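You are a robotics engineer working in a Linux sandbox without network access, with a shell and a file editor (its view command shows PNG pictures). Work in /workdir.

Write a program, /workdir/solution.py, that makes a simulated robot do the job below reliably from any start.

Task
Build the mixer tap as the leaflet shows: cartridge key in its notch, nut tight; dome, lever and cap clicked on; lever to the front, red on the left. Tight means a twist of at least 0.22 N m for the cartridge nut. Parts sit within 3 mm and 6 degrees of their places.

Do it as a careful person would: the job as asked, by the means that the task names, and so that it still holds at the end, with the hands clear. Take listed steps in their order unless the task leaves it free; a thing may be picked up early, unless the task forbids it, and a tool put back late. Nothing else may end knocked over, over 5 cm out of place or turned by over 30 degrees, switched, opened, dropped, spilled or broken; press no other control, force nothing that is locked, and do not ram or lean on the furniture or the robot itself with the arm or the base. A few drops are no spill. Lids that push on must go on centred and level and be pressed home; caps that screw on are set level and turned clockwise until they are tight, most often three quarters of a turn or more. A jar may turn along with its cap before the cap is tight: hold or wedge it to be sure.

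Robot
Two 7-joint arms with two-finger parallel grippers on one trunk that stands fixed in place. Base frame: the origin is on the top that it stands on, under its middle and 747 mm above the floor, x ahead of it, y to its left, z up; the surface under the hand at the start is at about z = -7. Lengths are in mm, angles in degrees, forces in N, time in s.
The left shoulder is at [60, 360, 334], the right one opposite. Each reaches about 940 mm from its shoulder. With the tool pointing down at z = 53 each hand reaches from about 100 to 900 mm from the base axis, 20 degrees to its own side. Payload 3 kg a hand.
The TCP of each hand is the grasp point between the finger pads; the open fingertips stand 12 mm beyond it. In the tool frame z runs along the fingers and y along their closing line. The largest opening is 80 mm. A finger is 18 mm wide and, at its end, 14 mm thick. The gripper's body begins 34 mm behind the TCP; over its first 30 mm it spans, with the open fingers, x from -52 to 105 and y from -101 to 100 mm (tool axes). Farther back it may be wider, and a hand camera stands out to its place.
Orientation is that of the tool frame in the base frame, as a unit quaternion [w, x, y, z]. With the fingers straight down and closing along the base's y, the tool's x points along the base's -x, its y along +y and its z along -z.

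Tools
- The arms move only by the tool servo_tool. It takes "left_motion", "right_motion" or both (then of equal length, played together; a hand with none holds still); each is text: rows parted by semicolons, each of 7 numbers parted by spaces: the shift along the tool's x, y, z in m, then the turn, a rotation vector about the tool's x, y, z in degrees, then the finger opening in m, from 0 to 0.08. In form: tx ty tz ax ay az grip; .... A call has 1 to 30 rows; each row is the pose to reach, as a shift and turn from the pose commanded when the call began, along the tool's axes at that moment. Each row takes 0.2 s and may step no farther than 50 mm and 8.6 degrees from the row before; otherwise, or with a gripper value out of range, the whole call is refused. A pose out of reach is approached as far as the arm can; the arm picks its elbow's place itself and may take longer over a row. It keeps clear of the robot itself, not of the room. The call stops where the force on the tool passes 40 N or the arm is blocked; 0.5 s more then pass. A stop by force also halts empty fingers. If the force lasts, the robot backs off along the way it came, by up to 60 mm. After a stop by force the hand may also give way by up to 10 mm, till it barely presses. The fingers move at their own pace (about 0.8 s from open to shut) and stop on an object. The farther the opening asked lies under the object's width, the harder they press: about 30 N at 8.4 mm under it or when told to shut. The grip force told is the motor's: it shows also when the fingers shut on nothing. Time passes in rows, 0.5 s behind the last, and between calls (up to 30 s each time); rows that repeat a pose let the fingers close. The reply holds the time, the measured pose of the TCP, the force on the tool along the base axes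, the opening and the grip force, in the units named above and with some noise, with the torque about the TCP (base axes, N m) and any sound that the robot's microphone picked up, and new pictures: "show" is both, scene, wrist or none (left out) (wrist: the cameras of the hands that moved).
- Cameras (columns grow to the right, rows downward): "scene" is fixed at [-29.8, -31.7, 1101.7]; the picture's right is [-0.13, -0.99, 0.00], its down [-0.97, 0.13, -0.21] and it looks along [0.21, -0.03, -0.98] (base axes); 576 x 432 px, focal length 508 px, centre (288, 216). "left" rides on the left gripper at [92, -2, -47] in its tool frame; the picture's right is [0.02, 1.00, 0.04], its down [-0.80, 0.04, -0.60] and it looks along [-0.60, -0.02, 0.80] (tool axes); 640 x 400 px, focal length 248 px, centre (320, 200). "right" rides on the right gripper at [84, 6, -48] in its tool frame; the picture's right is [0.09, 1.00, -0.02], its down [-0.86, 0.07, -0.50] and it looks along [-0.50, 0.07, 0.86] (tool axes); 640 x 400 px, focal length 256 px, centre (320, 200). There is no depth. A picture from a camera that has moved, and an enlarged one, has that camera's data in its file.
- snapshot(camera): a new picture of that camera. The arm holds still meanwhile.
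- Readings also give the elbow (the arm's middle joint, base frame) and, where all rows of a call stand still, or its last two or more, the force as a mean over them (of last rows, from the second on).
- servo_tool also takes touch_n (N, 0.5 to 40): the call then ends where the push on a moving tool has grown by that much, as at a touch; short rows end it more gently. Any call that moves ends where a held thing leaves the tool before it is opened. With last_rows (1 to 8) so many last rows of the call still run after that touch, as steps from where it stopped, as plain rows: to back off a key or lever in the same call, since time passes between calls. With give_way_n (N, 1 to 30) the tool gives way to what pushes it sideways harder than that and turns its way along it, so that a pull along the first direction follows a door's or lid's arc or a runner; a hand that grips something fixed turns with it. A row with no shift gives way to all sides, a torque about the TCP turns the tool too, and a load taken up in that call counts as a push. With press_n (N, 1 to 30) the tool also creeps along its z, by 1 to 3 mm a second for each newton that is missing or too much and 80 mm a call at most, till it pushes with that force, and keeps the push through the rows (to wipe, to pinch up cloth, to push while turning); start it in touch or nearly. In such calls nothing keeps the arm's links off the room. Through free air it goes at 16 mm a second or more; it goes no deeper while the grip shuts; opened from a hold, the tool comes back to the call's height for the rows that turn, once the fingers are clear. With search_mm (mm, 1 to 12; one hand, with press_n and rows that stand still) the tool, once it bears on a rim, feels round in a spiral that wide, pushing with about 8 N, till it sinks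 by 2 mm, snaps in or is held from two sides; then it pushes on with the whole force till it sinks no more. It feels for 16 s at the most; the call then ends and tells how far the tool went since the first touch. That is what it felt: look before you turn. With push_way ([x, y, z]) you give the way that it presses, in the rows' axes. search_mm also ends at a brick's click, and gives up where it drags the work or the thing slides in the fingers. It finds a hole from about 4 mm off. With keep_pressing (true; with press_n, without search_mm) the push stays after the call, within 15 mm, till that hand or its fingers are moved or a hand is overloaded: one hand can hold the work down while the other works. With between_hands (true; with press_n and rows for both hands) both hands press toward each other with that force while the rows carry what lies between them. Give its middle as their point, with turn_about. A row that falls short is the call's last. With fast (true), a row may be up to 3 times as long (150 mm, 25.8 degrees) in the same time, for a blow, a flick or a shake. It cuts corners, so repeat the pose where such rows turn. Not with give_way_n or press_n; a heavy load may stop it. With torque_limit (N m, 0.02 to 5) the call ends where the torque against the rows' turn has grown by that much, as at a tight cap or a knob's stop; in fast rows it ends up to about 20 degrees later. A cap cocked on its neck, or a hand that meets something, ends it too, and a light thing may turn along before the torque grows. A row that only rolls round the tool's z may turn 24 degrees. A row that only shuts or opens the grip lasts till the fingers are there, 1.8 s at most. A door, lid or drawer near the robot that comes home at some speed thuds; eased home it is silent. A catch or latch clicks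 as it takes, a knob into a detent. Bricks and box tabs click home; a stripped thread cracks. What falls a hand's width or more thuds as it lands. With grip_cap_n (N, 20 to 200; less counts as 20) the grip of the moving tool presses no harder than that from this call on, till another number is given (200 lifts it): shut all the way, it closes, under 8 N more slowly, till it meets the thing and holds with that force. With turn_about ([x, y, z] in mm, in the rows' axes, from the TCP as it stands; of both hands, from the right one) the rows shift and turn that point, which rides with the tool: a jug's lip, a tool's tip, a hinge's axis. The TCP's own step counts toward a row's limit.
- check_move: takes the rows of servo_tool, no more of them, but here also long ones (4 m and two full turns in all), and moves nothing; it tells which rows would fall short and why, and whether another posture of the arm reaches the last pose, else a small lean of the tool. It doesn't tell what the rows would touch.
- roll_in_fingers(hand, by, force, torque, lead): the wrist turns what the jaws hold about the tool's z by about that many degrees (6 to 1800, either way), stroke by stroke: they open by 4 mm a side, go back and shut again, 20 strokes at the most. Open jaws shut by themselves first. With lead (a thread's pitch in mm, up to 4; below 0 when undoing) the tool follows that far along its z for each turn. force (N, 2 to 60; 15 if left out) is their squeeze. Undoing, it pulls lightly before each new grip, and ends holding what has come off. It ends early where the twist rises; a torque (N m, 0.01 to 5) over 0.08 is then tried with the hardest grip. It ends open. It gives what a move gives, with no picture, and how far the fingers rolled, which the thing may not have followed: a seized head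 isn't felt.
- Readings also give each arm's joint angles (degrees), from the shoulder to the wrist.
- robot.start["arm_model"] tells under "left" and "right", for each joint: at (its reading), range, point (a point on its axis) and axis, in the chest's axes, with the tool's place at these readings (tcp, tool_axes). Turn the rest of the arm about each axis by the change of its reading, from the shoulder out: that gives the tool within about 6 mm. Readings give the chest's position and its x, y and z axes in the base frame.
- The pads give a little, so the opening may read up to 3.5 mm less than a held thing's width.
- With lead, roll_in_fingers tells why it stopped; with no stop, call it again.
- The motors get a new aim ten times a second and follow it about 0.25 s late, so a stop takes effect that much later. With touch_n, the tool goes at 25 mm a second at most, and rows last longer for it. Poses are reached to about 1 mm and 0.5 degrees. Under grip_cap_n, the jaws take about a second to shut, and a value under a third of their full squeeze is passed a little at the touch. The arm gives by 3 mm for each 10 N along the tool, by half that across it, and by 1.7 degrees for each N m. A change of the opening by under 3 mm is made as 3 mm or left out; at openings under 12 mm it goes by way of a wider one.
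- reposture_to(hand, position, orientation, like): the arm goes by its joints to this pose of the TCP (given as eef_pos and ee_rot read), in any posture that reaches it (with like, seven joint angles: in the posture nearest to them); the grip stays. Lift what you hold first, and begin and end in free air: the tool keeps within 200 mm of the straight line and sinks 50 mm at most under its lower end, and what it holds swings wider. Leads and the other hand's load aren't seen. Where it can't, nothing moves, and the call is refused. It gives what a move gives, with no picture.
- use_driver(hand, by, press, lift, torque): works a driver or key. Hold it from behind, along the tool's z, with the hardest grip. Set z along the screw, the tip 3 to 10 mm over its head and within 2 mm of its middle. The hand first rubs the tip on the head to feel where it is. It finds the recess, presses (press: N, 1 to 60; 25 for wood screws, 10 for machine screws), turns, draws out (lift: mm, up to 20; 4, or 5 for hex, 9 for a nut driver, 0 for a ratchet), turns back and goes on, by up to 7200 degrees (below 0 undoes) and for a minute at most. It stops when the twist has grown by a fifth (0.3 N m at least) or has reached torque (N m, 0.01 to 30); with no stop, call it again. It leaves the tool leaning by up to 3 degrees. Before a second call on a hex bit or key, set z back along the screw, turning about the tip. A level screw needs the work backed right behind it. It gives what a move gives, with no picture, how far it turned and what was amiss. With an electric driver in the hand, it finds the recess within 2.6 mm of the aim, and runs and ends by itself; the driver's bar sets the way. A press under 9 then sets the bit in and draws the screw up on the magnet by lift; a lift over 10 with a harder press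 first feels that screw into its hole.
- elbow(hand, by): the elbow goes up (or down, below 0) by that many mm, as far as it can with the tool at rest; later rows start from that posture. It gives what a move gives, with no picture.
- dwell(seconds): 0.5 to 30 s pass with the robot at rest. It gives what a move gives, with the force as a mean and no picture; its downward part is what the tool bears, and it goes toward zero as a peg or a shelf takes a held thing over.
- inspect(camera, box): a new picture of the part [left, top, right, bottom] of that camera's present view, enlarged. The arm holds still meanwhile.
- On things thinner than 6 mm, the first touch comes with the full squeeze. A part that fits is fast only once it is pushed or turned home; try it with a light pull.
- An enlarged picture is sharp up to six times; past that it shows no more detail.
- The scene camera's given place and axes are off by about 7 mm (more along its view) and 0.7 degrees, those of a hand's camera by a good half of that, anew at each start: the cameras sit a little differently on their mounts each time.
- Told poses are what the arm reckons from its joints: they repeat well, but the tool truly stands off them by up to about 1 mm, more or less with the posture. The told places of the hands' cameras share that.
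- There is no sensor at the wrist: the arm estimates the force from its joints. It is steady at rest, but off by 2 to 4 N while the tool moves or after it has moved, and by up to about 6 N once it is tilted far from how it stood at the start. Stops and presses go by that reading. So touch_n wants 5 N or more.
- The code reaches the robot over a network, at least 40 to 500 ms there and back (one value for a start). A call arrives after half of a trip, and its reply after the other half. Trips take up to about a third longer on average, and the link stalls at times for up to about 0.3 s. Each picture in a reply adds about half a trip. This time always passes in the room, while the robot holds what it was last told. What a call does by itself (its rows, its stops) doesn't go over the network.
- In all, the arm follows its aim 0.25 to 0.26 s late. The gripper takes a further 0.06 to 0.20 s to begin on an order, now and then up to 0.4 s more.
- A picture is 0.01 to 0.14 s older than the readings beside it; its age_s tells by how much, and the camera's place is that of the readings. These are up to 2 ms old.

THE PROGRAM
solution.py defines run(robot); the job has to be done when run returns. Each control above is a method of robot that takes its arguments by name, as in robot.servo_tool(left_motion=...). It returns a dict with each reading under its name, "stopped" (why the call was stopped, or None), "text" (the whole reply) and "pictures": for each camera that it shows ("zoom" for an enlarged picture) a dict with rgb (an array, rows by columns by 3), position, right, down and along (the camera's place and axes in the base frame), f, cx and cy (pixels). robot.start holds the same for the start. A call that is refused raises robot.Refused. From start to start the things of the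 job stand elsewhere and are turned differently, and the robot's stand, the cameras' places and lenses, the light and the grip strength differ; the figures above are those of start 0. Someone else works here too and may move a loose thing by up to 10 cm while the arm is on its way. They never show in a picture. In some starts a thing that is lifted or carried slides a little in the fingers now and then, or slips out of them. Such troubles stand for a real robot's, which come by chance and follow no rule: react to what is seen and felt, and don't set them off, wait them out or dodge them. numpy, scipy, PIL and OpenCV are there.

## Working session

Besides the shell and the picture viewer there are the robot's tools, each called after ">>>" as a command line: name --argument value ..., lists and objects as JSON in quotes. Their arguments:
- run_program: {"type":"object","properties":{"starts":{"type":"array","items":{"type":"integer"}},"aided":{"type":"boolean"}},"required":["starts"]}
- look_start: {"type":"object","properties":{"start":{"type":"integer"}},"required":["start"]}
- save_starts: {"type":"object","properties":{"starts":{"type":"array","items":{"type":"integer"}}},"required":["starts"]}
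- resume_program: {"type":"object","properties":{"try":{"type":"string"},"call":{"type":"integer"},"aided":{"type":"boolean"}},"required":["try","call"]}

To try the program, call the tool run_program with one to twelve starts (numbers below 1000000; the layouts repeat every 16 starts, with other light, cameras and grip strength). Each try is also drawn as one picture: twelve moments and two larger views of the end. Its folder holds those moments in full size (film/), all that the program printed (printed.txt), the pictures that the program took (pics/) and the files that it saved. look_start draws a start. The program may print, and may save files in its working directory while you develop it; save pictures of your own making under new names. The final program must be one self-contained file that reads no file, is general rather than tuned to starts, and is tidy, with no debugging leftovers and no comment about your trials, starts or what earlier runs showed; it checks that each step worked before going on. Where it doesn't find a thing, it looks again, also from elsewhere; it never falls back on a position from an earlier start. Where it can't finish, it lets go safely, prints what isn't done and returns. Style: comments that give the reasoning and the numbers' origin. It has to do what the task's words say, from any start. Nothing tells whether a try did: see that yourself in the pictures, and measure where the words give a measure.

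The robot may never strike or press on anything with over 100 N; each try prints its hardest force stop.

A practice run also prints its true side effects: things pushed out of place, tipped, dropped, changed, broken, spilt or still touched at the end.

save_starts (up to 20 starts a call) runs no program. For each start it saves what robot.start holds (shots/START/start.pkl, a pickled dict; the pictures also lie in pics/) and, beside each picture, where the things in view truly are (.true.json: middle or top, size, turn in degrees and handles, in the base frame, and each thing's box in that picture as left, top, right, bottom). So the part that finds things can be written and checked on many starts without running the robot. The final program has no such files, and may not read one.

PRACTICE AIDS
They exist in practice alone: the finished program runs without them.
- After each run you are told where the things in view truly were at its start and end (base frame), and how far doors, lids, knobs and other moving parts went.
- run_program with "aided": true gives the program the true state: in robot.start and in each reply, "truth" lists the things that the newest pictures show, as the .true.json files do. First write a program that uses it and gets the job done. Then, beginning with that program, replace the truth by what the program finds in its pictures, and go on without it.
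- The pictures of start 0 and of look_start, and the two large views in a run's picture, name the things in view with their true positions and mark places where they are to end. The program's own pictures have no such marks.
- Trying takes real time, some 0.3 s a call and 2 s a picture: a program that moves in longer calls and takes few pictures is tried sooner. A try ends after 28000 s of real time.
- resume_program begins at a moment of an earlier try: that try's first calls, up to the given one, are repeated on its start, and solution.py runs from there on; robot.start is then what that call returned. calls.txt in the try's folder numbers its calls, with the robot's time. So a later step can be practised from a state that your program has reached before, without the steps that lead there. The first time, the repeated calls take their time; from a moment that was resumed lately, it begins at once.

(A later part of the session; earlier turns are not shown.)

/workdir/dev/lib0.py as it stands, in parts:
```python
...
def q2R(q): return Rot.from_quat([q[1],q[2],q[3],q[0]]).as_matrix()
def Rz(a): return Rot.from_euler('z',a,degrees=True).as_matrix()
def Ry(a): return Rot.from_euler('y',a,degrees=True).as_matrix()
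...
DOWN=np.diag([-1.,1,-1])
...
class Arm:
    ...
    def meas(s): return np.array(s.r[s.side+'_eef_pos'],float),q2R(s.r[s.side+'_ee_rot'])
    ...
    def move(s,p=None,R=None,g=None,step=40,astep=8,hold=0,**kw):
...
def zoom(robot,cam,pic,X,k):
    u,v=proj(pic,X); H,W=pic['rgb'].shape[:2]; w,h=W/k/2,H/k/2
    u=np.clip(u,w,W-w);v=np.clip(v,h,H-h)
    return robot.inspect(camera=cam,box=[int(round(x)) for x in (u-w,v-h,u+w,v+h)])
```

```bash
cd /workdir && ls -R runs/002_start14; cat runs/002_start14/calls.txt | cut -c1-200; head -c 3500 runs/002_start14/printed.txt | tr '}' '\n' | grep -v -E "glide|carton" | cut -c1-300
```

```text
runs/002_start14:
calls.txt
film
film.png
pics
printed.txt
solution.py

runs/002_start14/film:
00_0s.png
01_0s.png
02_6s.png
03_6s.png
04_6s.png
05_6s.png
06_6s.png
07_11s.png
08_11s.png
09_11s.png
10_13s.png
11_13s.png

runs/002_start14/pics:
000_left.json
000_left.png
000_right.json
000_right.png
000_scene.json
000_scene.png
004_scene.json
004_scene.png
005_zoom.json
005_zoom.png
009_right.json
009_right.png
1 3.1 s servo_tool
2 5.7 s servo_tool
3 5.7 s snapshot
4 5.8 s inspect
5 11.0 s servo_tool
6 13.4 s servo_tool
7 13.4 s snapshot
, {'name': 'swivel spout', 'centre': [405.0, 203.0, 22.0], 'size': [51.0, 158.0, 60.0], 'yaw': 19.0, 'tilt': 18, 'foot_top_z': [-30.0, 74.0]
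, {'name': 'mixer cartridge', 'centre': [157.0, -159.0, 30.0], 'size': [35.0, 38.0, 64.0], 'yaw': -28.0, 'tilt': 0, 'foot_top_z': [-2.0, 62.0]
, {'name': 'heat stop ring', 'centre': [255.0, 196.0, 20.0], 'size': [33.0, 33.0, 8.0], 'yaw': 0.0, 'tilt': 0, 'foot_top_z': [16.0, 24.0]
, {'name': 'cartridge nut', 'centre': [244.0, 40.0, 7.0], 'size': [47.0, 47.0, 18.0], 'yaw': 9.0, 'tilt': 0, 'foot_top_z': [-2.0, 16.0]
, {'name': 'dome cover', 'centre': [366.0, -323.0, 11.0], 'size': [53.0, 53.0, 28.0], 'yaw': 79.0, 'tilt': 0, 'foot_top_z': [-2.0, 25.0]
, {'name': 'mixer lever', 'centre': [441.0, -130.0, 14.0], 'size': [45.0, 111.0, 34.0], 'yaw': 152.0, 'tilt': 0, 'foot_top_z': [-2.0, 31.0]
, {'name': 'red and blue index cap', 'centre': [281.0, -281.0, 4.0], 'size': [18.0, 18.0, 13.0], 'yaw': -91.0, 'tilt': 0, 'foot_top_z': [-2.0, 10.0]
, {'name': 'leaflet', 'centre': [615.0, 7.0, 130.0], 'size': [420.0, 193.0, 265.0], 'yaw': -77.0, 'tilt': 0, 'foot_top_z': [-2.0, 263.0]
, {'name': 'tap parts board', 'centre': [295.0, 261.0, 14.0], 'size': [205.0, 149.0, 32.0], 'yaw': -88.0, 'tilt': 0, 'foot_top_z': [-2.0, 30.0]
]
time: 3.1
left_eef_pos: [350.5, 599.6, 339.8]
left_ee_rot: [0.0, 0.0, 1.0, 0.0]
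left_wrist_force: [-0.6, 0.4, -0.6]
left_wrist_torque: [-0.24, -0.21, 0.11]
left_gripper_width: 80.0
left_grip_force: 0.1
left_joint angles: [-13.4, -33.7, -23.7, 147.5, -14.3, 64.6, -27.3]
left_elbow: [-57.1, 365.9, 639.1]
right_eef_pos: [581.3, -185.4, 334.5]
right_ee_rot: [0.0, 0.0, 1.0, 0.0]
right_wrist_force: [0.2, 0.2, -0.1]
right_wrist_torque: [-0.07, 0.08, 0.02]
right_gripper_width: 80.0
right_grip_force: 0.1
right_joint angles: [13.8, 0.3, 4.7, 117.8, 0.0, 61.9, 18.5]
right_elbow: [139.9, -333.1, 649.9]
left joints allow a turn about the tool's z of: [220.0, -210.0]
chest position: [-0.1, 0.0, 334.0]
chest axes: [[1.0, 0.0, 0.0], [0.0, 1.0, 0.0], [0.0, 0.0, 1.0]]
time: 5.7
left_eef_pos: [350.5, 599.6, 339.8]
left_ee_rot: [0.0, 0.0, 1.0, 0.0]
left_wrist_force: [-1.1, 0.9, -0.4]
left_wrist_torque: [-0.14, -0.27, -0.04]
left_gripper_width: 80.0
left_grip_force: 0.1
left_joint angles: [-13.4, -33.7, -23.7, 147.4, -14.3, 64.7, -27.3]
left_elbow: [-57.1, 365.9, 639.1]
right_eef_pos: [349.9, -500.1, 339.9]
right_ee_rot: [0.002, 0.0, 1.0, 0.002]
right_wrist_force: [1.1, -0.1, 0.2]
right_wrist_torque: [0.01, -0.03, -0.07]
right_gripper_width: 80.0
right_grip_force: 0.0
right_joint angles: [-6.1, -44.4, -17.8, 155.3, -13.0, 68.1, -14.1]
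right_elbow: [-107.1, -367.8, 614.9]
right joints allow a turn about the tool's z of: [200.0, -240.0]
chest position: [-0.1, 0.0, 334.0]
chest axes: [[1.0, -0.0001, 0.0], [0.0001, 1.0, 0.0], [0.0, 0.0, 1.0]]
4.80 times; it has an f, cx and cy of its own {'position': array([  34.3,  -69.1, 1018. ]), 'right': array([ 0.2403, -0.9707,  0
```

View /workdir/runs/002_start14/film.png

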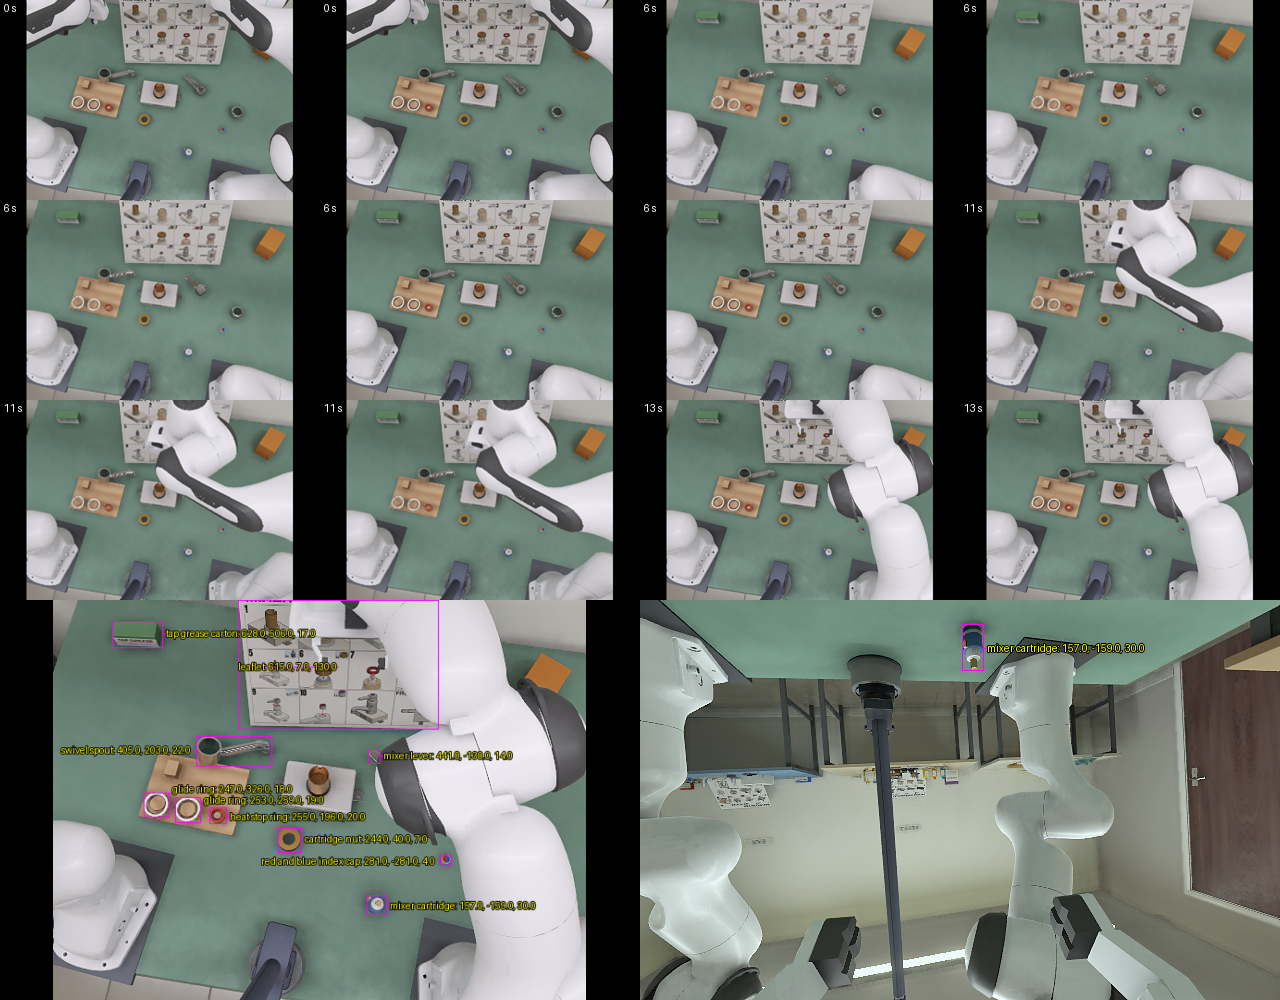

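```bash
cd /workdir && cat dev/lib0.py > solution.py; cat >> solution.py <<'EOF'
def save(r,name,rot=True):
    a=r['pictures']['zoom']['rgb']
    Image.fromarray(a[::-1,::-1] if rot else a).save(name+'.png')
def run(robot):
    T={t['name']:t for t in robot.start['truth']}
    L=Arm(robot,'left');R=Arm(robot,'right')
    L.move([350,600,340])
    R.move([470,-30,260],Rz(13)@DOWN@Ry(-25))
    pic=robot.snapshot(camera='right')['pictures']['right']
    Image.fromarray(pic['rgb'][::-1,::-1]).save('leaf.png')
    big=np.zeros((1200,1920,3),np.uint8)
    for i in range(3):
        for j in range(3):
            r=robot.inspect(camera='right',box=[32+j*192,20+i*120,32+(j+1)*192,20+(i+1)*120])
            big[i*400:(i+1)*400,j*640:(j+1)*640]=r['pictures']['zoom']['rgb']
    Image.fromarray(big[::-1,::-1]).save('leafbig.png')
EOF
```

```text
(no output)
```

>>> run_program --starts '[14]' --aided true

```text
start 14: the program ran to its end; ended at 5 s after 12 calls; force stops 0; side effects: none; picture: runs/003_start14/film.png
truly, at the start (base frame, mm): glide ring middle [247.0, 326.0, 18.0], turned 119.0 degrees; swivel spout middle [405.0, 203.0, 22.0], turned 19.0 degrees; glide ring middle [253.0, 259.0, 19.0], turned -88.0 degrees; mixer cartridge middle [157.0, -159.0, 30.0], turned -28.0 degrees; heat stop ring middle [255.0, 196.0, 20.0], turned 0.0 degrees; cartridge nut middle [244.0, 40.0, 7.0], turned 9.0 degrees; dome cover middle [366.0, -323.0, 11.0], turned 79.0 degrees; mixer lever middle [441.0, -130.0, 14.0], turned 152.0 degrees; red and blue index cap middle [281.0, -281.0, 4.0], turned -91.0 degrees; leaflet middle [615.0, 7.0, 130.0], turned -77.0 degrees; tap parts board middle [295.0, 261.0, 14.0], turned -88.0 degrees; pipe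 clips carton middle [703.0, -409.0, 34.0], turned -21.0 degrees; tap grease carton middle [628.0, 506.0, 17.0], turned -79.0 degrees
truly, at the end (base frame, mm): glide ring middle [247.0, 326.0, 18.0], turned 119.0 degrees; swivel spout middle [405.0, 203.0, 22.0], turned 19.0 degrees; glide ring middle [253.0, 259.0, 19.0], turned -88.0 degrees; mixer cartridge middle [157.0, -159.0, 30.0], turned -28.0 degrees; heat stop ring middle [255.0, 196.0, 20.0], turned 0.0 degrees; cartridge nut middle [244.0, 40.0, 7.0], turned 9.0 degrees; mixer lever middle [441.0, -130.0, 14.0], turned 152.0 degrees; red and blue index cap middle [281.0, -281.0, 4.0], turned -91.0 degrees; leaflet middle [615.0, 7.0, 130.0], turned -77.0 degrees; tap parts board middle [295.0, 261.0, 14.0], turned -88.0 degrees; tap grease carton middle [628.0, 506.0, 17.0], turned -79.0 degrees
```

View /workdir/runs/003_start14/leafbig.png

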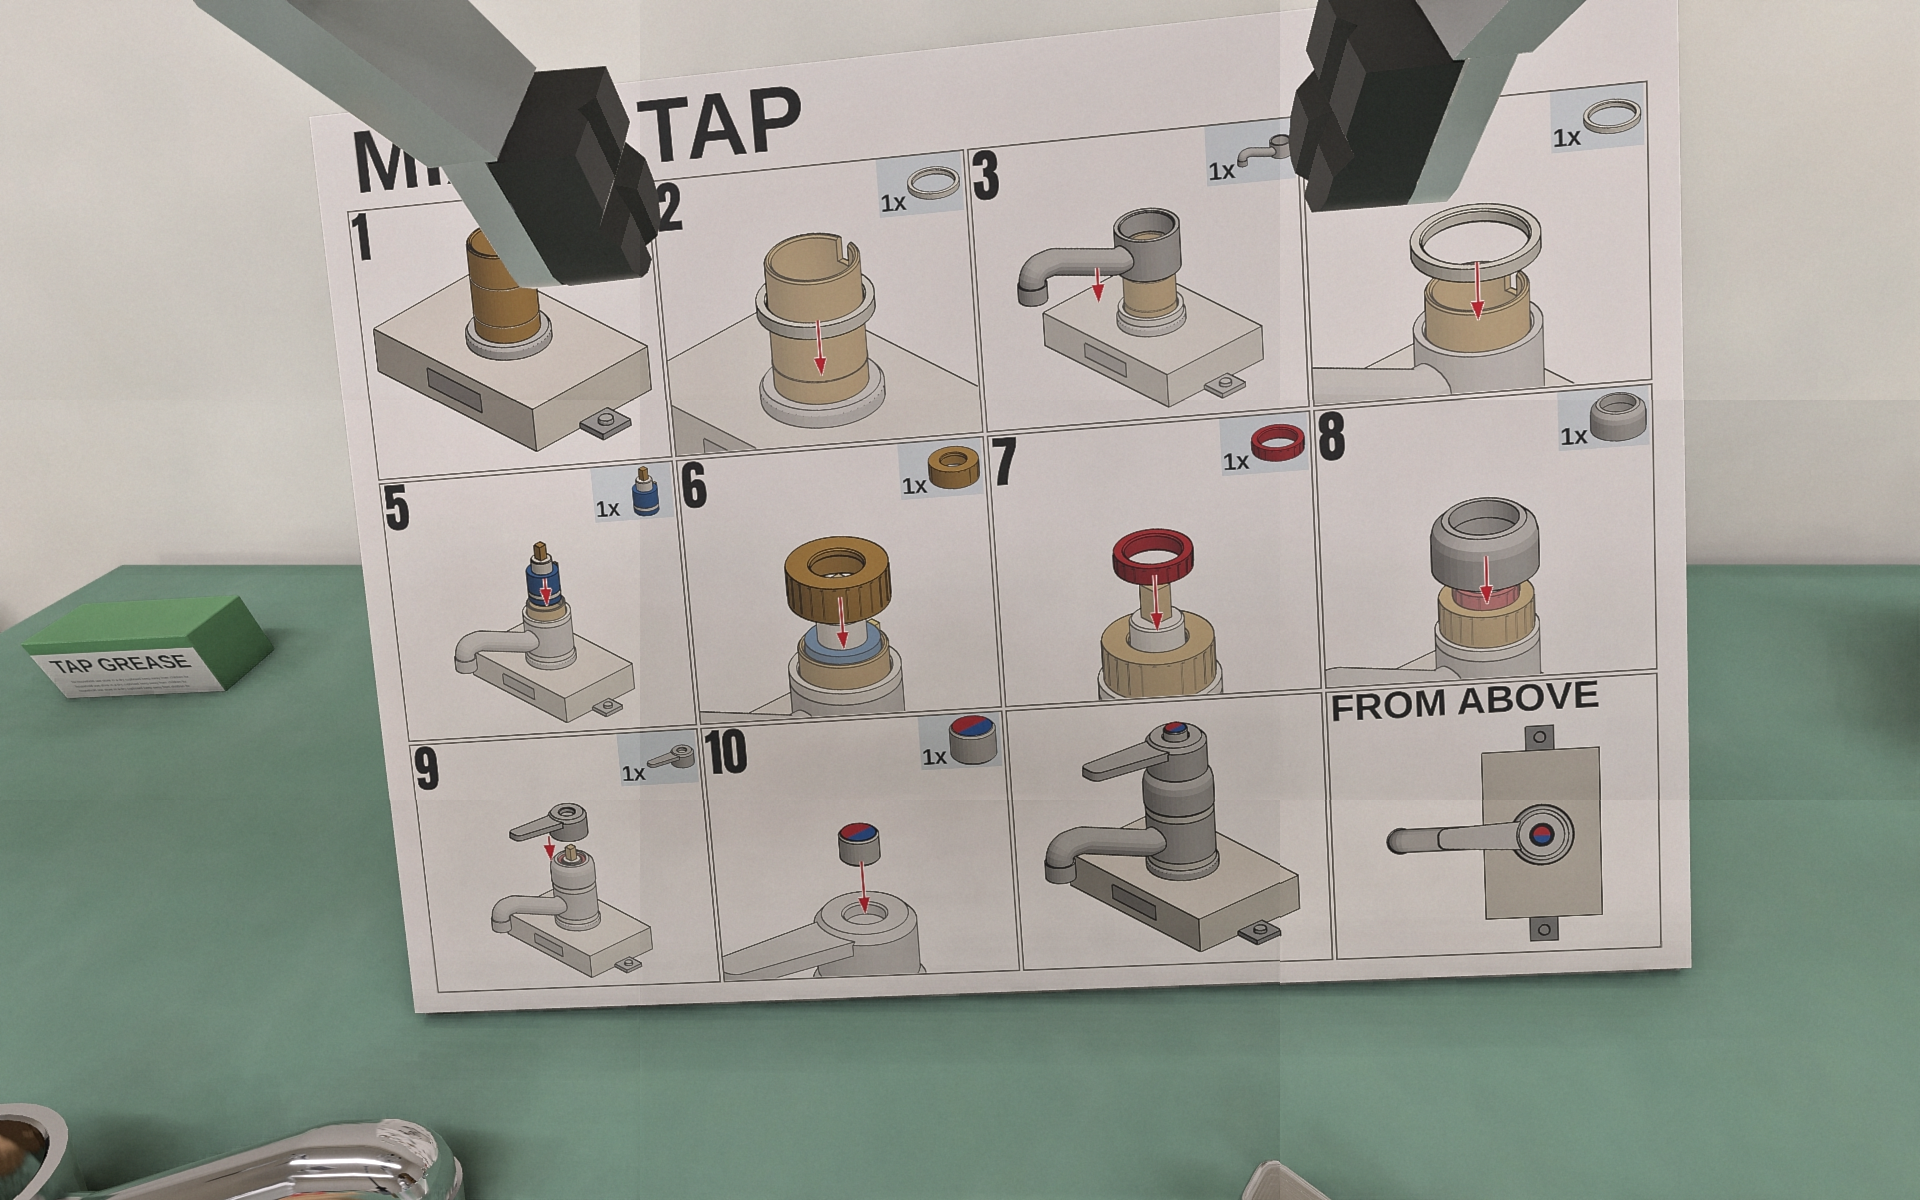

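```bash
cd /workdir && cat dev/lib0.py > solution.py; cat >> solution.py <<'EOF'
import pickle
def run(robot):
    T={t['name']:np.array(t['centre']) for t in robot.start['truth']}
    T['body']=np.array([363,0,60.])
    L=Arm(robot,'left');R=Arm(robot,'right')
    out={}
    def look(A,name,X,yaw,elev,dist,k,tag):
        pic=robot.start['pictures'][A.side]
        p0=np.array(robot.start[A.side+'_eef_pos']);R0=q2R(robot.start[A.side+'_ee_rot'])
        c=R0.T@(pic['position']-p0)
        tilt={90:0,55:0,35:-25,20:-35}[elev]
        Rt=Rz(yaw)@DOWN@Ry(tilt+(15 if elev==90 else 0))
        e=np.radians(elev)
        cam=X+Rz(yaw)@np.array([-np.cos(e),0,np.sin(e)])*dist
        p=cam-Rt@c
        A.move([A.p[0],A.p[1],max(A.p[2],200)])
        A.move([p[0],p[1],max(p[2],200)],Rt)
        A.move(p)
        pic=robot.snapshot(camera=A.side)['pictures'][A.side]
        r=zoom(robot,A.side,pic,X,k)
        out[name+tag]=(r['pictures']['zoom'],A.meas(),pic)
        Image.fromarray(r['pictures']['zoom']['rgb'][::-1,::-1]).save(name+tag+'.png')
    L.move([350,600,340])
    R.move([350,-150,330])
    for n,key,k in [('body','body',4),('cart','mixer cartridge',4),('nut','cartridge nut',5),('dome','dome cover',5),('lever','mixer lever',3),('cap','red and blue index cap',6)]:
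        look(R,n,T[key],0,90,200,k,'_top')
        look(R,n,T[key],0 if n not in('cart',) else 120,55,200,k,'_obl')
        if n in('cart',): look(R,n,T[key],170,35,200,k,'_low')
        if n in('body',): look(R,n,T[key],0,35,200,k,'_low')
    R.move([350,-450,330],DOWN)
    L.move([350,300,330])
    for n,key,k in [('spout','swivel spout',2.5),('ring','glide ring',4),('stop','heat stop ring',6)]:
        look(L,n,T[key],0,90,200,k,'_top')
        look(L,n,T[key],0,55,200,k,'_obl')
    pickle.dump(out,open('views.pkl','wb'))
EOF
```

```text
(no output)
```

>>> run_program --starts '[14]' --aided true

```text
start 14: the program ran to its end; ended at 95 s after 104 calls; force stops 0; side effects: none; picture: runs/004_start14/film.png
truly, at the start (base frame, mm): glide ring middle [247.0, 326.0, 18.0], turned 119.0 degrees; swivel spout middle [405.0, 203.0, 22.0], turned 19.0 degrees; glide ring middle [253.0, 259.0, 19.0], turned -88.0 degrees; mixer cartridge middle [157.0, -159.0, 30.0], turned -28.0 degrees; heat stop ring middle [255.0, 196.0, 20.0], turned 0.0 degrees; cartridge nut middle [244.0, 40.0, 7.0], turned 9.0 degrees; dome cover middle [366.0, -323.0, 11.0], turned 79.0 degrees; mixer lever middle [441.0, -130.0, 14.0], turned 152.0 degrees; red and blue index cap middle [281.0, -281.0, 4.0], turned -91.0 degrees; leaflet middle [615.0, 7.0, 130.0], turned -77.0 degrees; tap parts board middle [295.0, 261.0, 14.0], turned -88.0 degrees; pipe clips carton middle [703.0, -409.0, 34.0], turned -21.0 degrees; tap grease carton middle [628.0, 506.0, 17.0], turned -79.0 degrees
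truly, at the end (base frame, mm): glide ring middle [247.0, 326.0, 18.0], turned 119.0 degrees; swivel spout middle [405.0, 203.0, 22.0], turned 19.0 degrees; glide ring middle [253.0, 259.0, 19.0], turned -88.0 degrees; mixer cartridge middle [157.0, -159.0, 30.0], turned -28.0 degrees; heat stop ring middle [255.0, 196.0, 20.0], turned 0.0 degrees; cartridge nut middle [244.0, 40.0, 7.0], turned 9.0 degrees; dome cover middle [366.0, -323.0, 11.0], turned 79.0 degrees; mixer lever middle [441.0, -130.0, 14.0], turned 152.0 degrees; red and blue index cap middle [281.0, -281.0, 4.0], turned -91.0 degrees; tap parts board middle [295.0, 261.0, 14.0], turned -88.0 degrees; leaflet middle [615.0, 7.0, 130.0], turned -77.0 degrees
```

```bash
cd /workdir && cat > dev/mont.py <<'EOF'
import sys
from PIL import Image, ImageDraw
def mont(files,out,cols=3,scale=1.0,label=True):
    ims=[Image.open(f).convert('RGB') if isinstance(f,str) else Image.fromarray(f) for f in files]
    w=int(max(i.width for i in ims)*scale);h=int(max(i.height for i in ims)*scale)
    rows=(len(ims)+cols-1)//cols
    M=Image.new('RGB',(w*cols,h*rows))
    for k,i in enumerate(ims):
        i=i.resize((int(i.width*scale),int(i.height*scale)),Image.LANCZOS)
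        if label and isinstance(files[k],str): ImageDraw.Draw(i).text((3,3),'/'.join(files[k].split('/')[-2:])[-40:],fill=(255,255,0))
        M.paste(i,((k%cols)*w,(k//cols)*h))
    M.save(out)
if __name__=='__main__':
    mont(sys.argv[3:],'/workdir/dev/m.png',int(sys.argv[1]),float(sys.argv[2]))
EOF
cd runs/004_start14; python3 ../../dev/mont.py 3 1 body_top.png body_obl.png body_low.png cart_top.png cart_obl.png cart_low.png nut_top.png nut_obl.png cap_obl.png
```

```text
(no output)
```

View /workdir/dev/m.png

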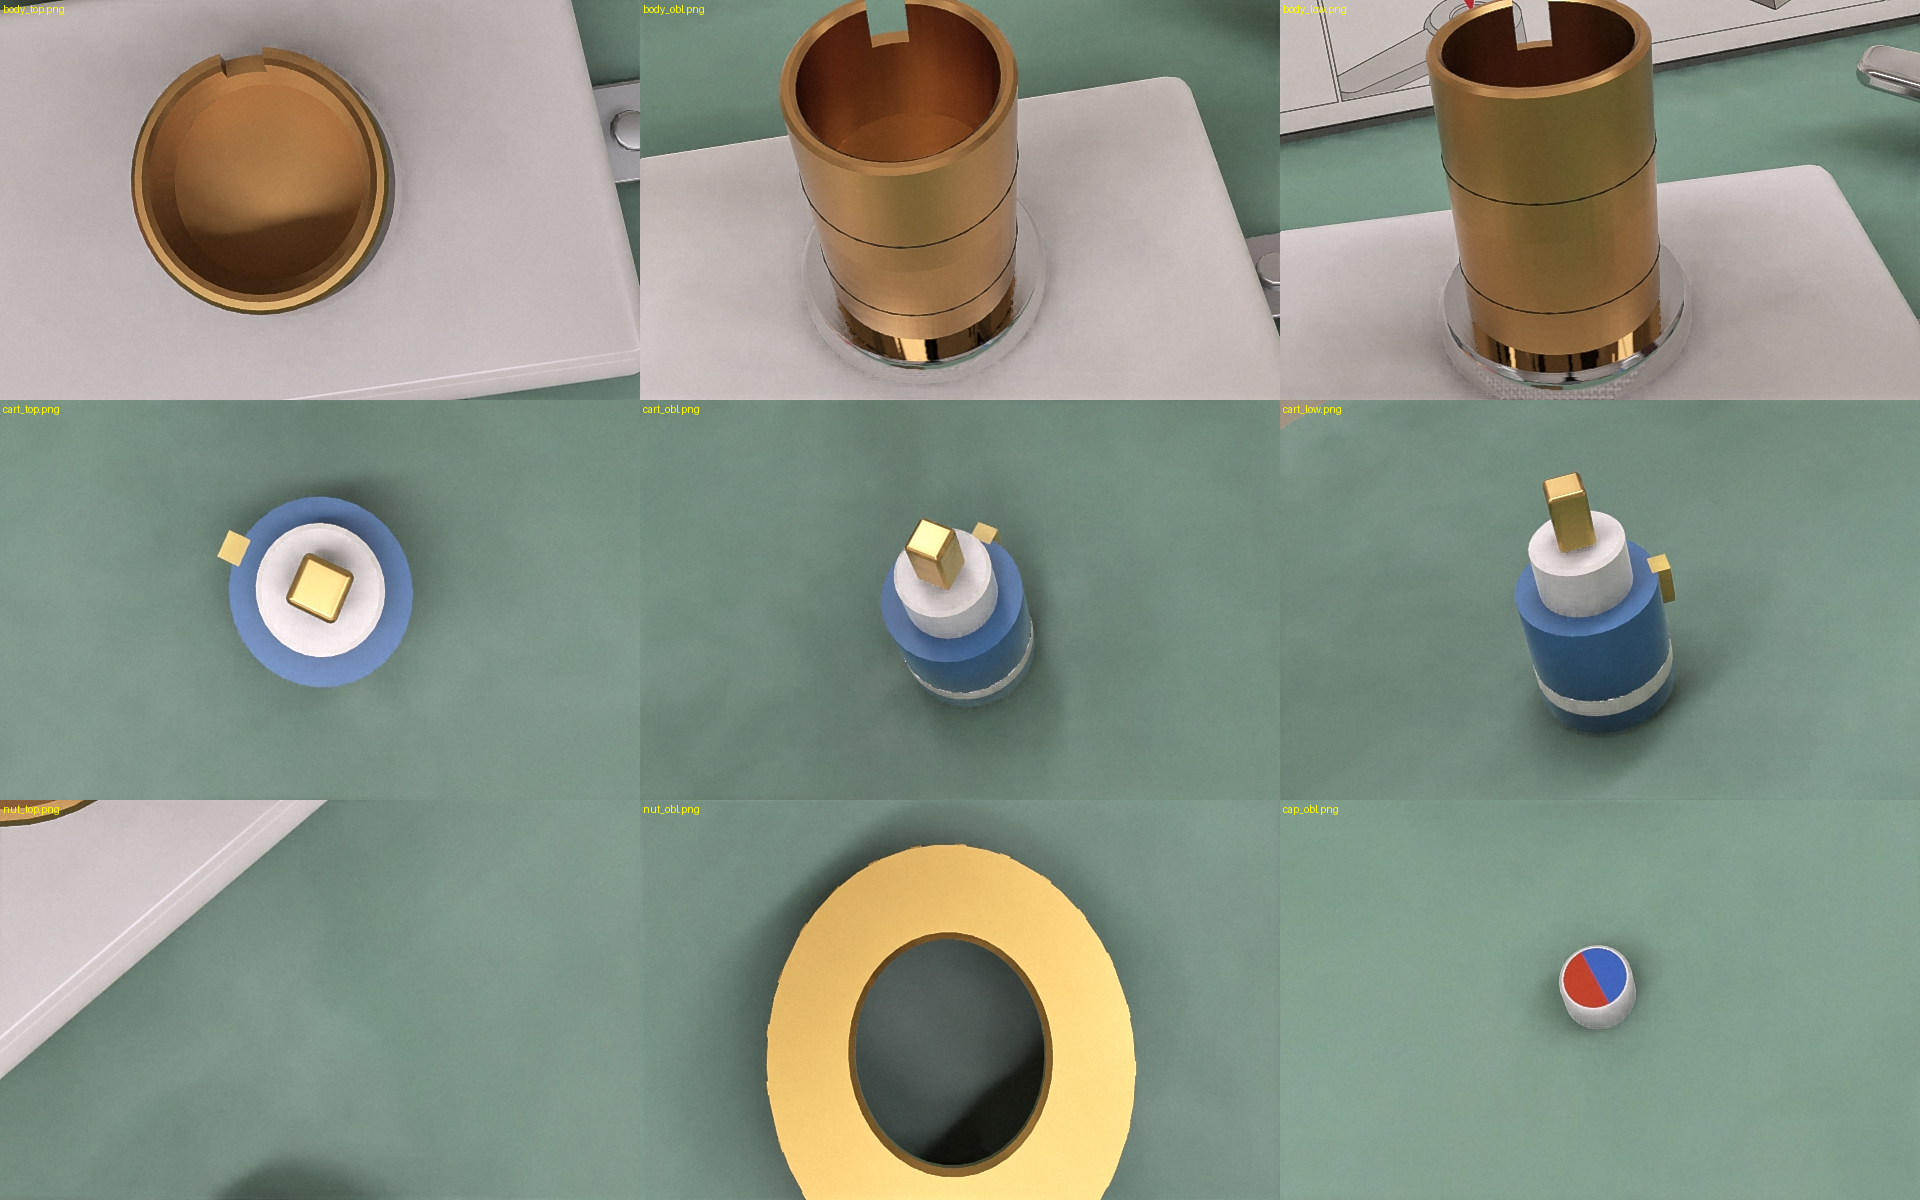

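```bash
cd /workdir/runs/004_start14; cat printed.txt | head; python3 -c "
import pickle,numpy as np
from scipy.spatial.transform import Rotation as Rot
d=pickle.load(open('views.pkl','rb'))
for k,(z,(p,R),pic) in d.items(): print(k,p,Rot.from_matrix(R@np.diag([-1,1,-1.])).as_euler('ZYX',degrees=True).round(1),z['position'],z['f'])
"; python3 ../../dev/mont.py 3 1 spout_top.png spout_obl.png ring_top.png ring_obl.png stop_top.png stop_obl.png dome_obl.png lever_top.png lever_obl.png
```

```text
body_top [ 4.396e+02 -3.000e-01  1.870e+02] [ 0.1 14.7 -0.1] [362.9  -0.4 259.6] 1027.4
body_obl [340.8   0.  173.2] [-0.2  0.   0. ] [247.9   0.6 224.1] 1027.4
body_low [3.043e+02 2.000e-01 1.682e+02] [ -0.2 -24.8   0.2] [199.1   0.3 175.1] 1027.4
cart_top [ 233.2 -159.   157.4] [ 0.1 14.9  0. ] [ 156.3 -159.1  230.3] 1027.4
cart_obl [ 185.  -171.5  196.1] [91.   3.1  3.4] [ 189.6 -261.3  251.7] 1027.4
cart_low [ 229.9 -187.   189.5] [138.2 -25.3   5.5] [ 311.4 -253.7  195.9] 1027.4
nut_top [424.7 -57.8 166. ] [-30.6  16.4  -4.7] [362.2 -15.9 240.8] 1284.3
nut_obl [338.1  -9.5 154.7] [-29.5   1.3  -4.4] [260.3  38.9 207.5] 1284.3
dome_top [ 353.8 -432.   197. ] [-30.6  16.2  -4.9] [ 291.2 -389.9  271.2] 1284.3
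dome_obl [ 271.6 -382.   233.8] [-29.5   1.2  -4.7] [ 193.9 -333.2  285.7] 1284.3
lever_top [ 517.7 -298.   229.8] [-30.9  16.4  -5.1] [ 455.7 -256.   303.9] 771.8
lever_obl [ 430.9 -250.8  218.1] [-29.4   1.5  -4.8] [ 353.4 -202.4  271.2] 771.8
cap_top [ 304.2 -351.7  236.7] [-30.6  16.7  -5. ] [ 242.3 -310.2  311.9] 1533.4
cap_obl [ 222.4 -299.6  306.4] [-29.5   1.5  -4.8] [ 145.1 -251.   359.6] 1536.3
spout_top [474.6 204.6 153.1] [ 0.  15.1  0. ] [404.5 203.3 222.4] 686.7
spout_obl [376.6 205.1 137.6] [0.2 0.1 0. ] [290.8 203.1 186.3] 686.7
ring_top [323.1 261.3 150.3] [-0.  14.9 -0.2] [252.5 259.7 219.6] 1098.7
ring_obl [262.5 260.6 188. ] [-0.   5.8 -0.2] [182.  259.2 245.2] 1098.7
stop_top [364.7 197.3 193.4] [-0.1 21.   0.1] [302.1 195.8 269.6] 1639.9
stop_obl [264.4 197.6 188.9] [ 0.1  6.  -0.1] [184.3 195.8 246.2] 1639.9
```

View /workdir/dev/m.png

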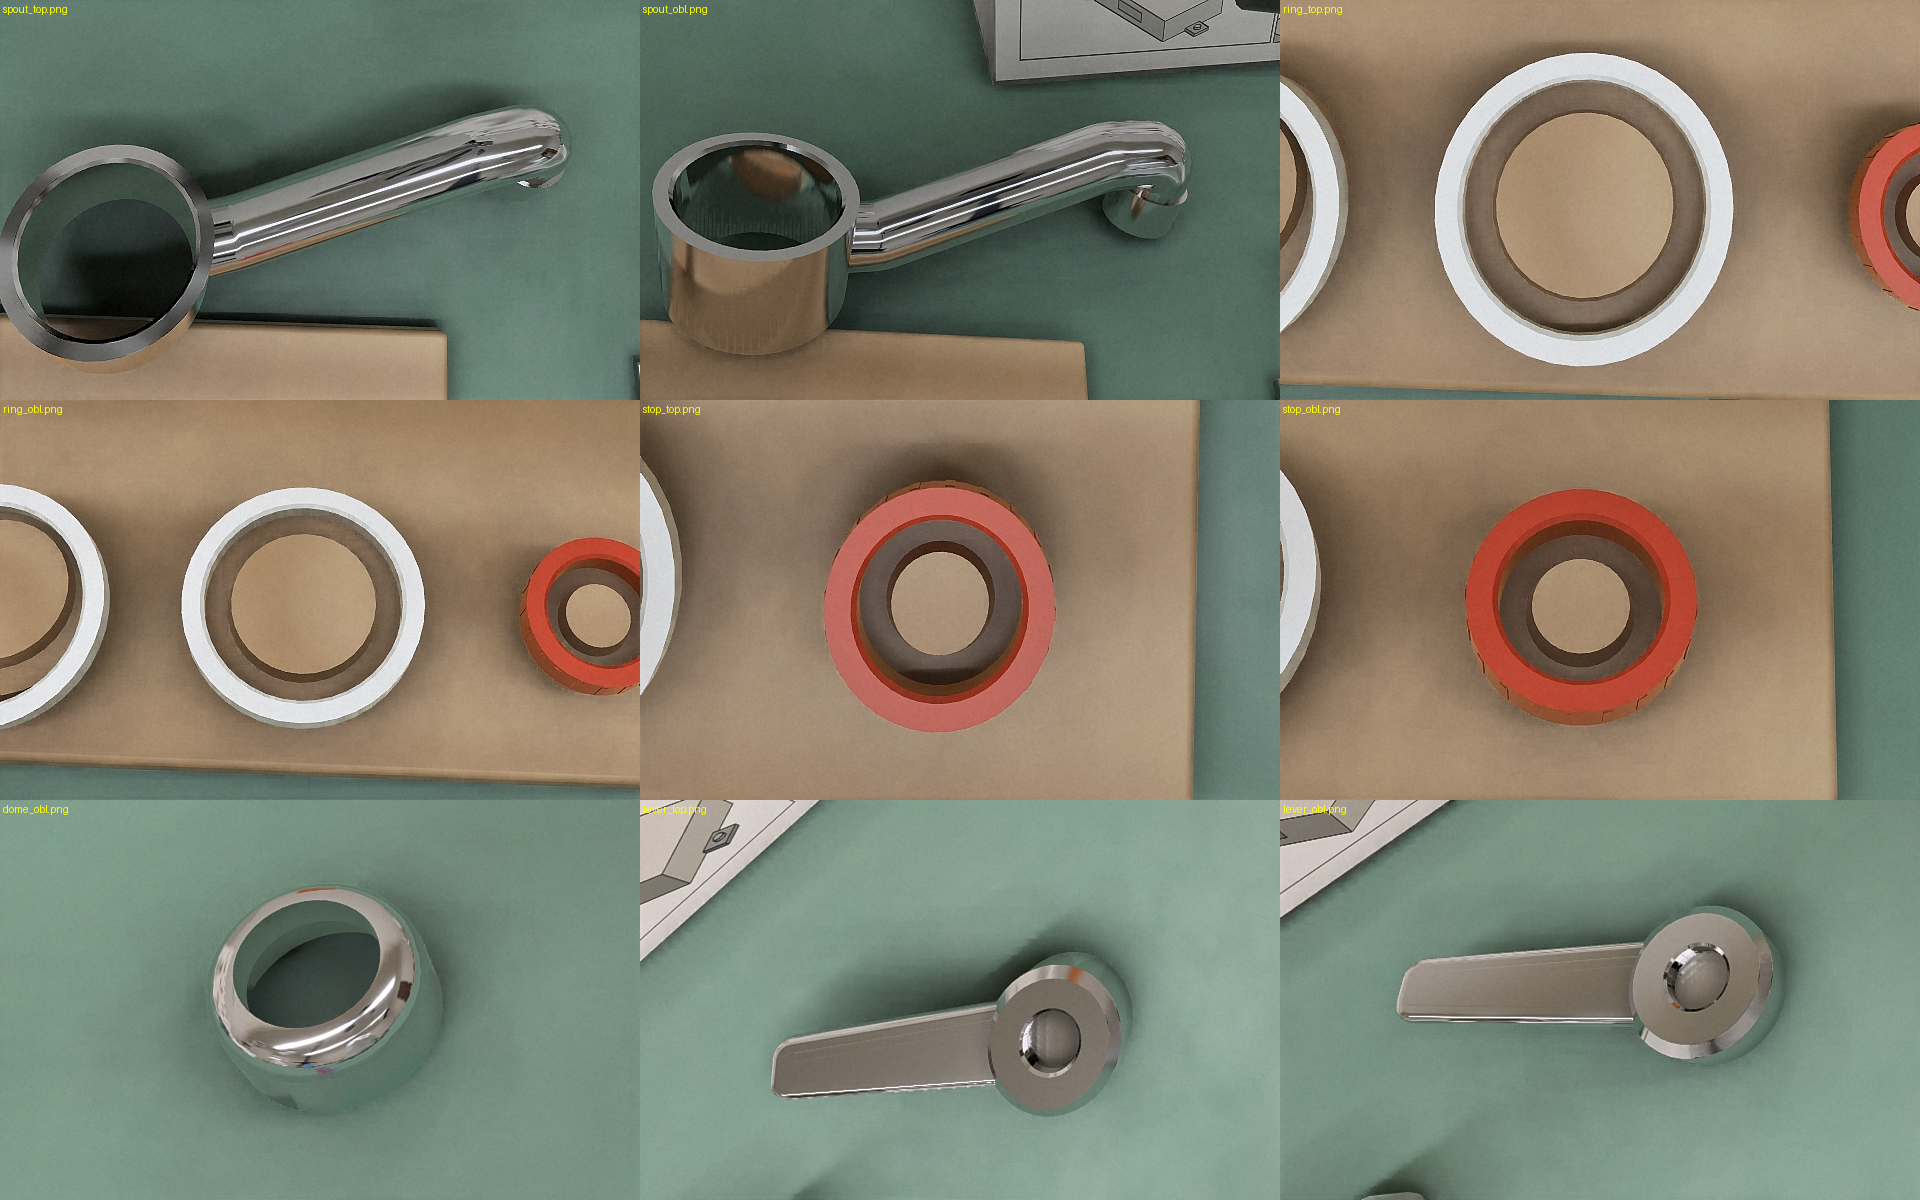

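>>> save_starts --starts '[16,17,18,19,20,21,22,23,24,25,26,27,28,29,30,31,32,48,46,62]'

```text
shots/16: start.pkl, pics/000_scene.true.json, pics/000_right.true.json, pics/000_left.true.json
shots/17: start.pkl, pics/000_scene.true.json, pics/000_right.true.json, pics/000_left.true.json
shots/18: start.pkl, pics/000_scene.true.json, pics/000_right.true.json, pics/000_left.true.json
shots/19: start.pkl, pics/000_scene.true.json, pics/000_right.true.json, pics/000_left.true.json
shots/20: start.pkl, pics/000_scene.true.json, pics/000_right.true.json, pics/000_left.true.json
shots/21: start.pkl, pics/000_scene.true.json, pics/000_right.true.json, pics/000_left.true.json
shots/22: start.pkl, pics/000_scene.true.json, pics/000_right.true.json, pics/000_left.true.json
shots/23: start.pkl, pics/000_scene.true.json, pics/000_right.true.json, pics/000_left.true.json
shots/24: start.pkl, pics/000_scene.true.json, pics/000_right.true.json, pics/000_left.true.json
shots/25: start.pkl, pics/000_scene.true.json, pics/000_right.true.json, pics/000_left.true.json
shots/26: start.pkl, pics/000_scene.true.json, pics/000_right.true.json, pics/000_left.true.json
shots/27: start.pkl, pics/000_scene.true.json, pics/000_right.true.json, pics/000_left.true.json
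shots/28: start.pkl, pics/000_scene.true.json, pics/000_right.true.json, pics/000_left.true.json
shots/29: start.pkl, pics/000_scene.true.json, pics/000_right.true.json, pics/000_left.true.json
shots/30: start.pkl, pics/000_scene.true.json, pics/000_right.true.json, pics/000_left.true.json
shots/31: start.pkl, pics/000_scene.true.json, pics/000_right.true.json, pics/000_left.true.json
shots/32: start.pkl, pics/000_scene.true.json, pics/000_right.true.json, pics/000_left.true.json
shots/48: start.pkl, pics/000_scene.true.json, pics/000_right.true.json, pics/000_left.true.json
shots/46: start.pkl, pics/000_scene.true.json, pics/000_right.true.json, pics/000_left.true.json
shots/62: start.pkl, pics/000_scene.true.json, pics/000_right.true.json, pics/000_left.true.json
```

```bash
cd /workdir && python3 -c "
import json,pickle
for s in [0,16,32,48,14,30,46,62,1,17]:
    d=pickle.load(open(f'shots/{s}/start.pkl','rb'))
    print(s,d['pictures']['scene']['position'],d['pictures']['scene']['f'],d['left_eef_pos'],d['pictures']['left']['f'],d['pictures']['right']['f'])
    print('   ',' '.join(f\"{t['name'].split()[-1]}:{','.join(str(int(v)) for v in t['centre'])}/{int(t['yaw'])}/{int(t['size'][1])}\" for t in json.load(open(f'shots/{s}/pics/000_scene.true.json'))['things']))
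"
cat dev/lib0.py > solution.py; cat >> solution.py <<'EOF'
import pickle
def run(robot):
    L=Arm(robot,'left');R=Arm(robot,'right')
    out={}
    def shot(n,A,X,k):
        pic=robot.snapshot(camera=A.side)['pictures'][A.side]
        r=zoom(robot,A.side,pic,X,k)
        rr=robot.dwell(seconds=0.5)
        out[n]=(r['pictures']['zoom'],{k:v for k,v in rr.items() if k not in('pictures','truth')})
        Image.fromarray(r['pictures']['zoom']['rgb'][::-1,::-1]).save(n+'.png')
    L.move([360,150,340])
    L.move([360,150,220])
    R.move([400,-300,330])
    R.move([360,-200,250],Rz(90)@DOWN@Ry(-35))
    print(R.r['text'])
    shot('h0',R,L.p+[0,0,60],2.2)
    L.move(R=Rz(90)@DOWN)
    shot('h1',R,L.p+[0,0,60],2.2)
    L.move([360,0,250],g=30,hold=3)
    shot('h2',R,L.p+[0,0,10],6)
    shot('h3',L,L.p+[0,0,0],3)
    L.move([360,400,330],DOWN,g=80)
    R.move([250,-200,170],Rz(140)@DOWN@Ry(-35))
    print(R.r['text'])
    R.p,R.R=R.meas()
    shot('p0',R,[0,0,100],1.6)
    R.move([250,-50,220],Rz(170)@DOWN@Ry(-25))
    print(R.r['text'])
    R.p,R.R=R.meas()
    shot('p1',R,[0,0,100],1.0)
    print(robot.check_move(right_motion='0 0 0.1 0 0 0 0.08;-0.2 0 0.1 0 0 0 0.08;-0.2 0 0.2 0 0 0 0.08'))
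    print(robot.check_move(right_motion='0 0 0.1 0 0 0 0.08;0 0 0.1 0 0 -200 0.08'))
    print(robot.check_move(right_motion='0 0 0.01 0 0 0 0.08'))
EOF
```

```text
0 [ -29.8  -31.7 1101.7] 508.0 [531.6, 172.5, 312.5] 248.4 256.3
    ring:143,162,14/75/48 spout:254,-89,15/94/149 ring:133,87,14/57/48 cartridge:397,-410,23/81/35 ring:122,15,15/27/31 nut:88,-243,1/18/44 cover:400,-118,6/-6/50 lever:229,-579,9/-13/105 cap:223,-201,-1/89/17 leaflet:543,-262,125/-90/193 carton:610,271,12/-104/38 carton:583,-650,26/-92/67
16 [-170.9   12.  1424. ] 593.5 [626.5, 134.9, 314.3] 292.8 286.0
    ring:143,162,14/75/48 spout:254,-89,15/94/149 ring:133,87,14/57/48 cartridge:397,-410,23/81/35 ring:122,15,15/27/31 nut:88,-243,1/18/44 cover:400,-118,6/-6/50 cap:223,-201,-1/89/17 leaflet:543,-262,125/-90/193 carton:610,271,12/-104/38 carton:583,-650,26/-92/67
32 [-113.   416.2  843.7] 529.5 [588.4, 162.3, 297.2] 240.8 282.4
    spout:254,-89,15/94/149 ring:133,87,14/57/48 cartridge:397,-410,23/81/35 ring:122,15,15/27/31 nut:88,-243,1/18/44 cover:400,-118,6/-6/50 lever:229,-579,9/-13/105 cap:223,-201,-1/89/17 leaflet:543,-262,125/-90/193 carton:610,271,12/-104/38 carton:583,-650,26/-92/67
48 [ -22.2   17.1 1095.1] 409.6 [529.0, 148.9, 352.2] 234.0 280.1
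    ring:143,162,14/75/48 spout:254,-89,15/94/149 ring:133,87,14/57/48 cartridge:397,-410,23/81/35 ring:122,15,15/27/31 nut:88,-243,1/18/44 cover:400,-118,6/-6/50 lever:229,-579,9/-13/105 cap:223,-201,-1/89/17 leaflet:543,-262,125/-90/193 carton:583,-650,26/-92/67 carton:610,271,12/-104/38
14 [  34.3  -69.1 1018. ] 544.1 [449.4, 287.7, 337.1] 274.7 256.9
    ring:247,326,18/119/51 spout:405,203,22/19/158 ring:253,259,19/-88/51 cartridge:157,-159,30/-28/38 ring:255,196,20/0/33 nut:244,40,7/9/47 cover:366,-323,11/79/53 lever:441,-130,14/152/111 cap:281,-281,4/-91/18 leaflet:615,7,130/-77/193 board:295,261,14/-88/149 carton:703,-409,34/-21/74 carton:628,506,17/-79/39
30 [ -96.2  142.3 1347.6] 593.5 [626.8, 285.6, 341.6] 264.3 275.7
    ring:247,326,18/119/51 spout:405,203,22/19/158 ring:253,259,19/-88/51 cartridge:157,-159,30/-28/38 ring:255,196,20/0/33 nut:244,40,7/9/47 cover:366,-323,11/79/53 lever:441,-130,14/152/111 cap:281,-281,4/-91/18 leaflet:615,7,130/-77/193 carton:628,506,17/-79/39 carton:703,-409,34/-21/74
46 [-45.6 -63.  987.3] 530.0 [499.4, 315.9, 312.6] 268.6 232.0
    ring:247,326,18/119/51 spout:405,203,22/19/158 ring:253,259,19/-88/51 cartridge:157,-159,30/-28/38 ring:255,196,20/0/33 nut:244,40,7/9/47 cover:366,-323,11/79/53 lever:441,-130,14/152/111 cap:281,-281,4/-91/18 leaflet:615,7,130/-77/193 carton:628,506,17/-79/39 board:295,261,14/-88/149
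62 [ 106.6  -50.8 1047.7] 548.3 [578.3, 331.5, 305.5] 250.1 238.7
    ring:247,326,18/119/51 spout:405,203,22/19/158 ring:253,259,19/-88/51 cartridge:157,-159,30/-28/38 ring:255,196,20/0/33 nut:244,40,7/9/47 cover:366,-323,11/79/53 lever:441,-130,14/152/111 cap:281,-281,4/-91/18 carton:628,506,17/-79/39 leaflet:615,7,130/-77/193 carton:703,-409,34/-21/74 board:295,261,14/-88/149
1 [ 122.6 -745.   783.9] 507.9 [566.3, 227.4, 281.3] 247.6 246.8
    ring:209,197,17/118/49 spout:233,-141,19/42/151 ring:257,147,17/146/49 cartridge:477,-407,27/-20/36 ring:308,96,18/13/31 nut:381,-442,5/-75/45 cover:440,-151,10/-160/50 lever:475,-337,13/-122/106 cap:291,-222,3/74/17 leaflet:642,-59,129/-77/193 carton:553,464,16/-68/38 board:289,177,12/-45/157
17 [ 164.4 -783.1  758.9] 468.6 [594.1, 189.0, 314.8] 253.8 274.2
    ring:209,197,17/118/49 spout:233,-141,19/42/151 ring:257,147,17/146/49 cartridge:477,-407,27/-20/36 ring:308,96,18/13/31 nut:381,-442,5/-75/45 cover:440,-151,10/-160/50 lever:475,-337,13/-122/106 cap:291,-222,3/74/17 leaflet:642,-59,129/-77/193 carton:553,464,16/-68/38 board:289,177,12/-45/157
```

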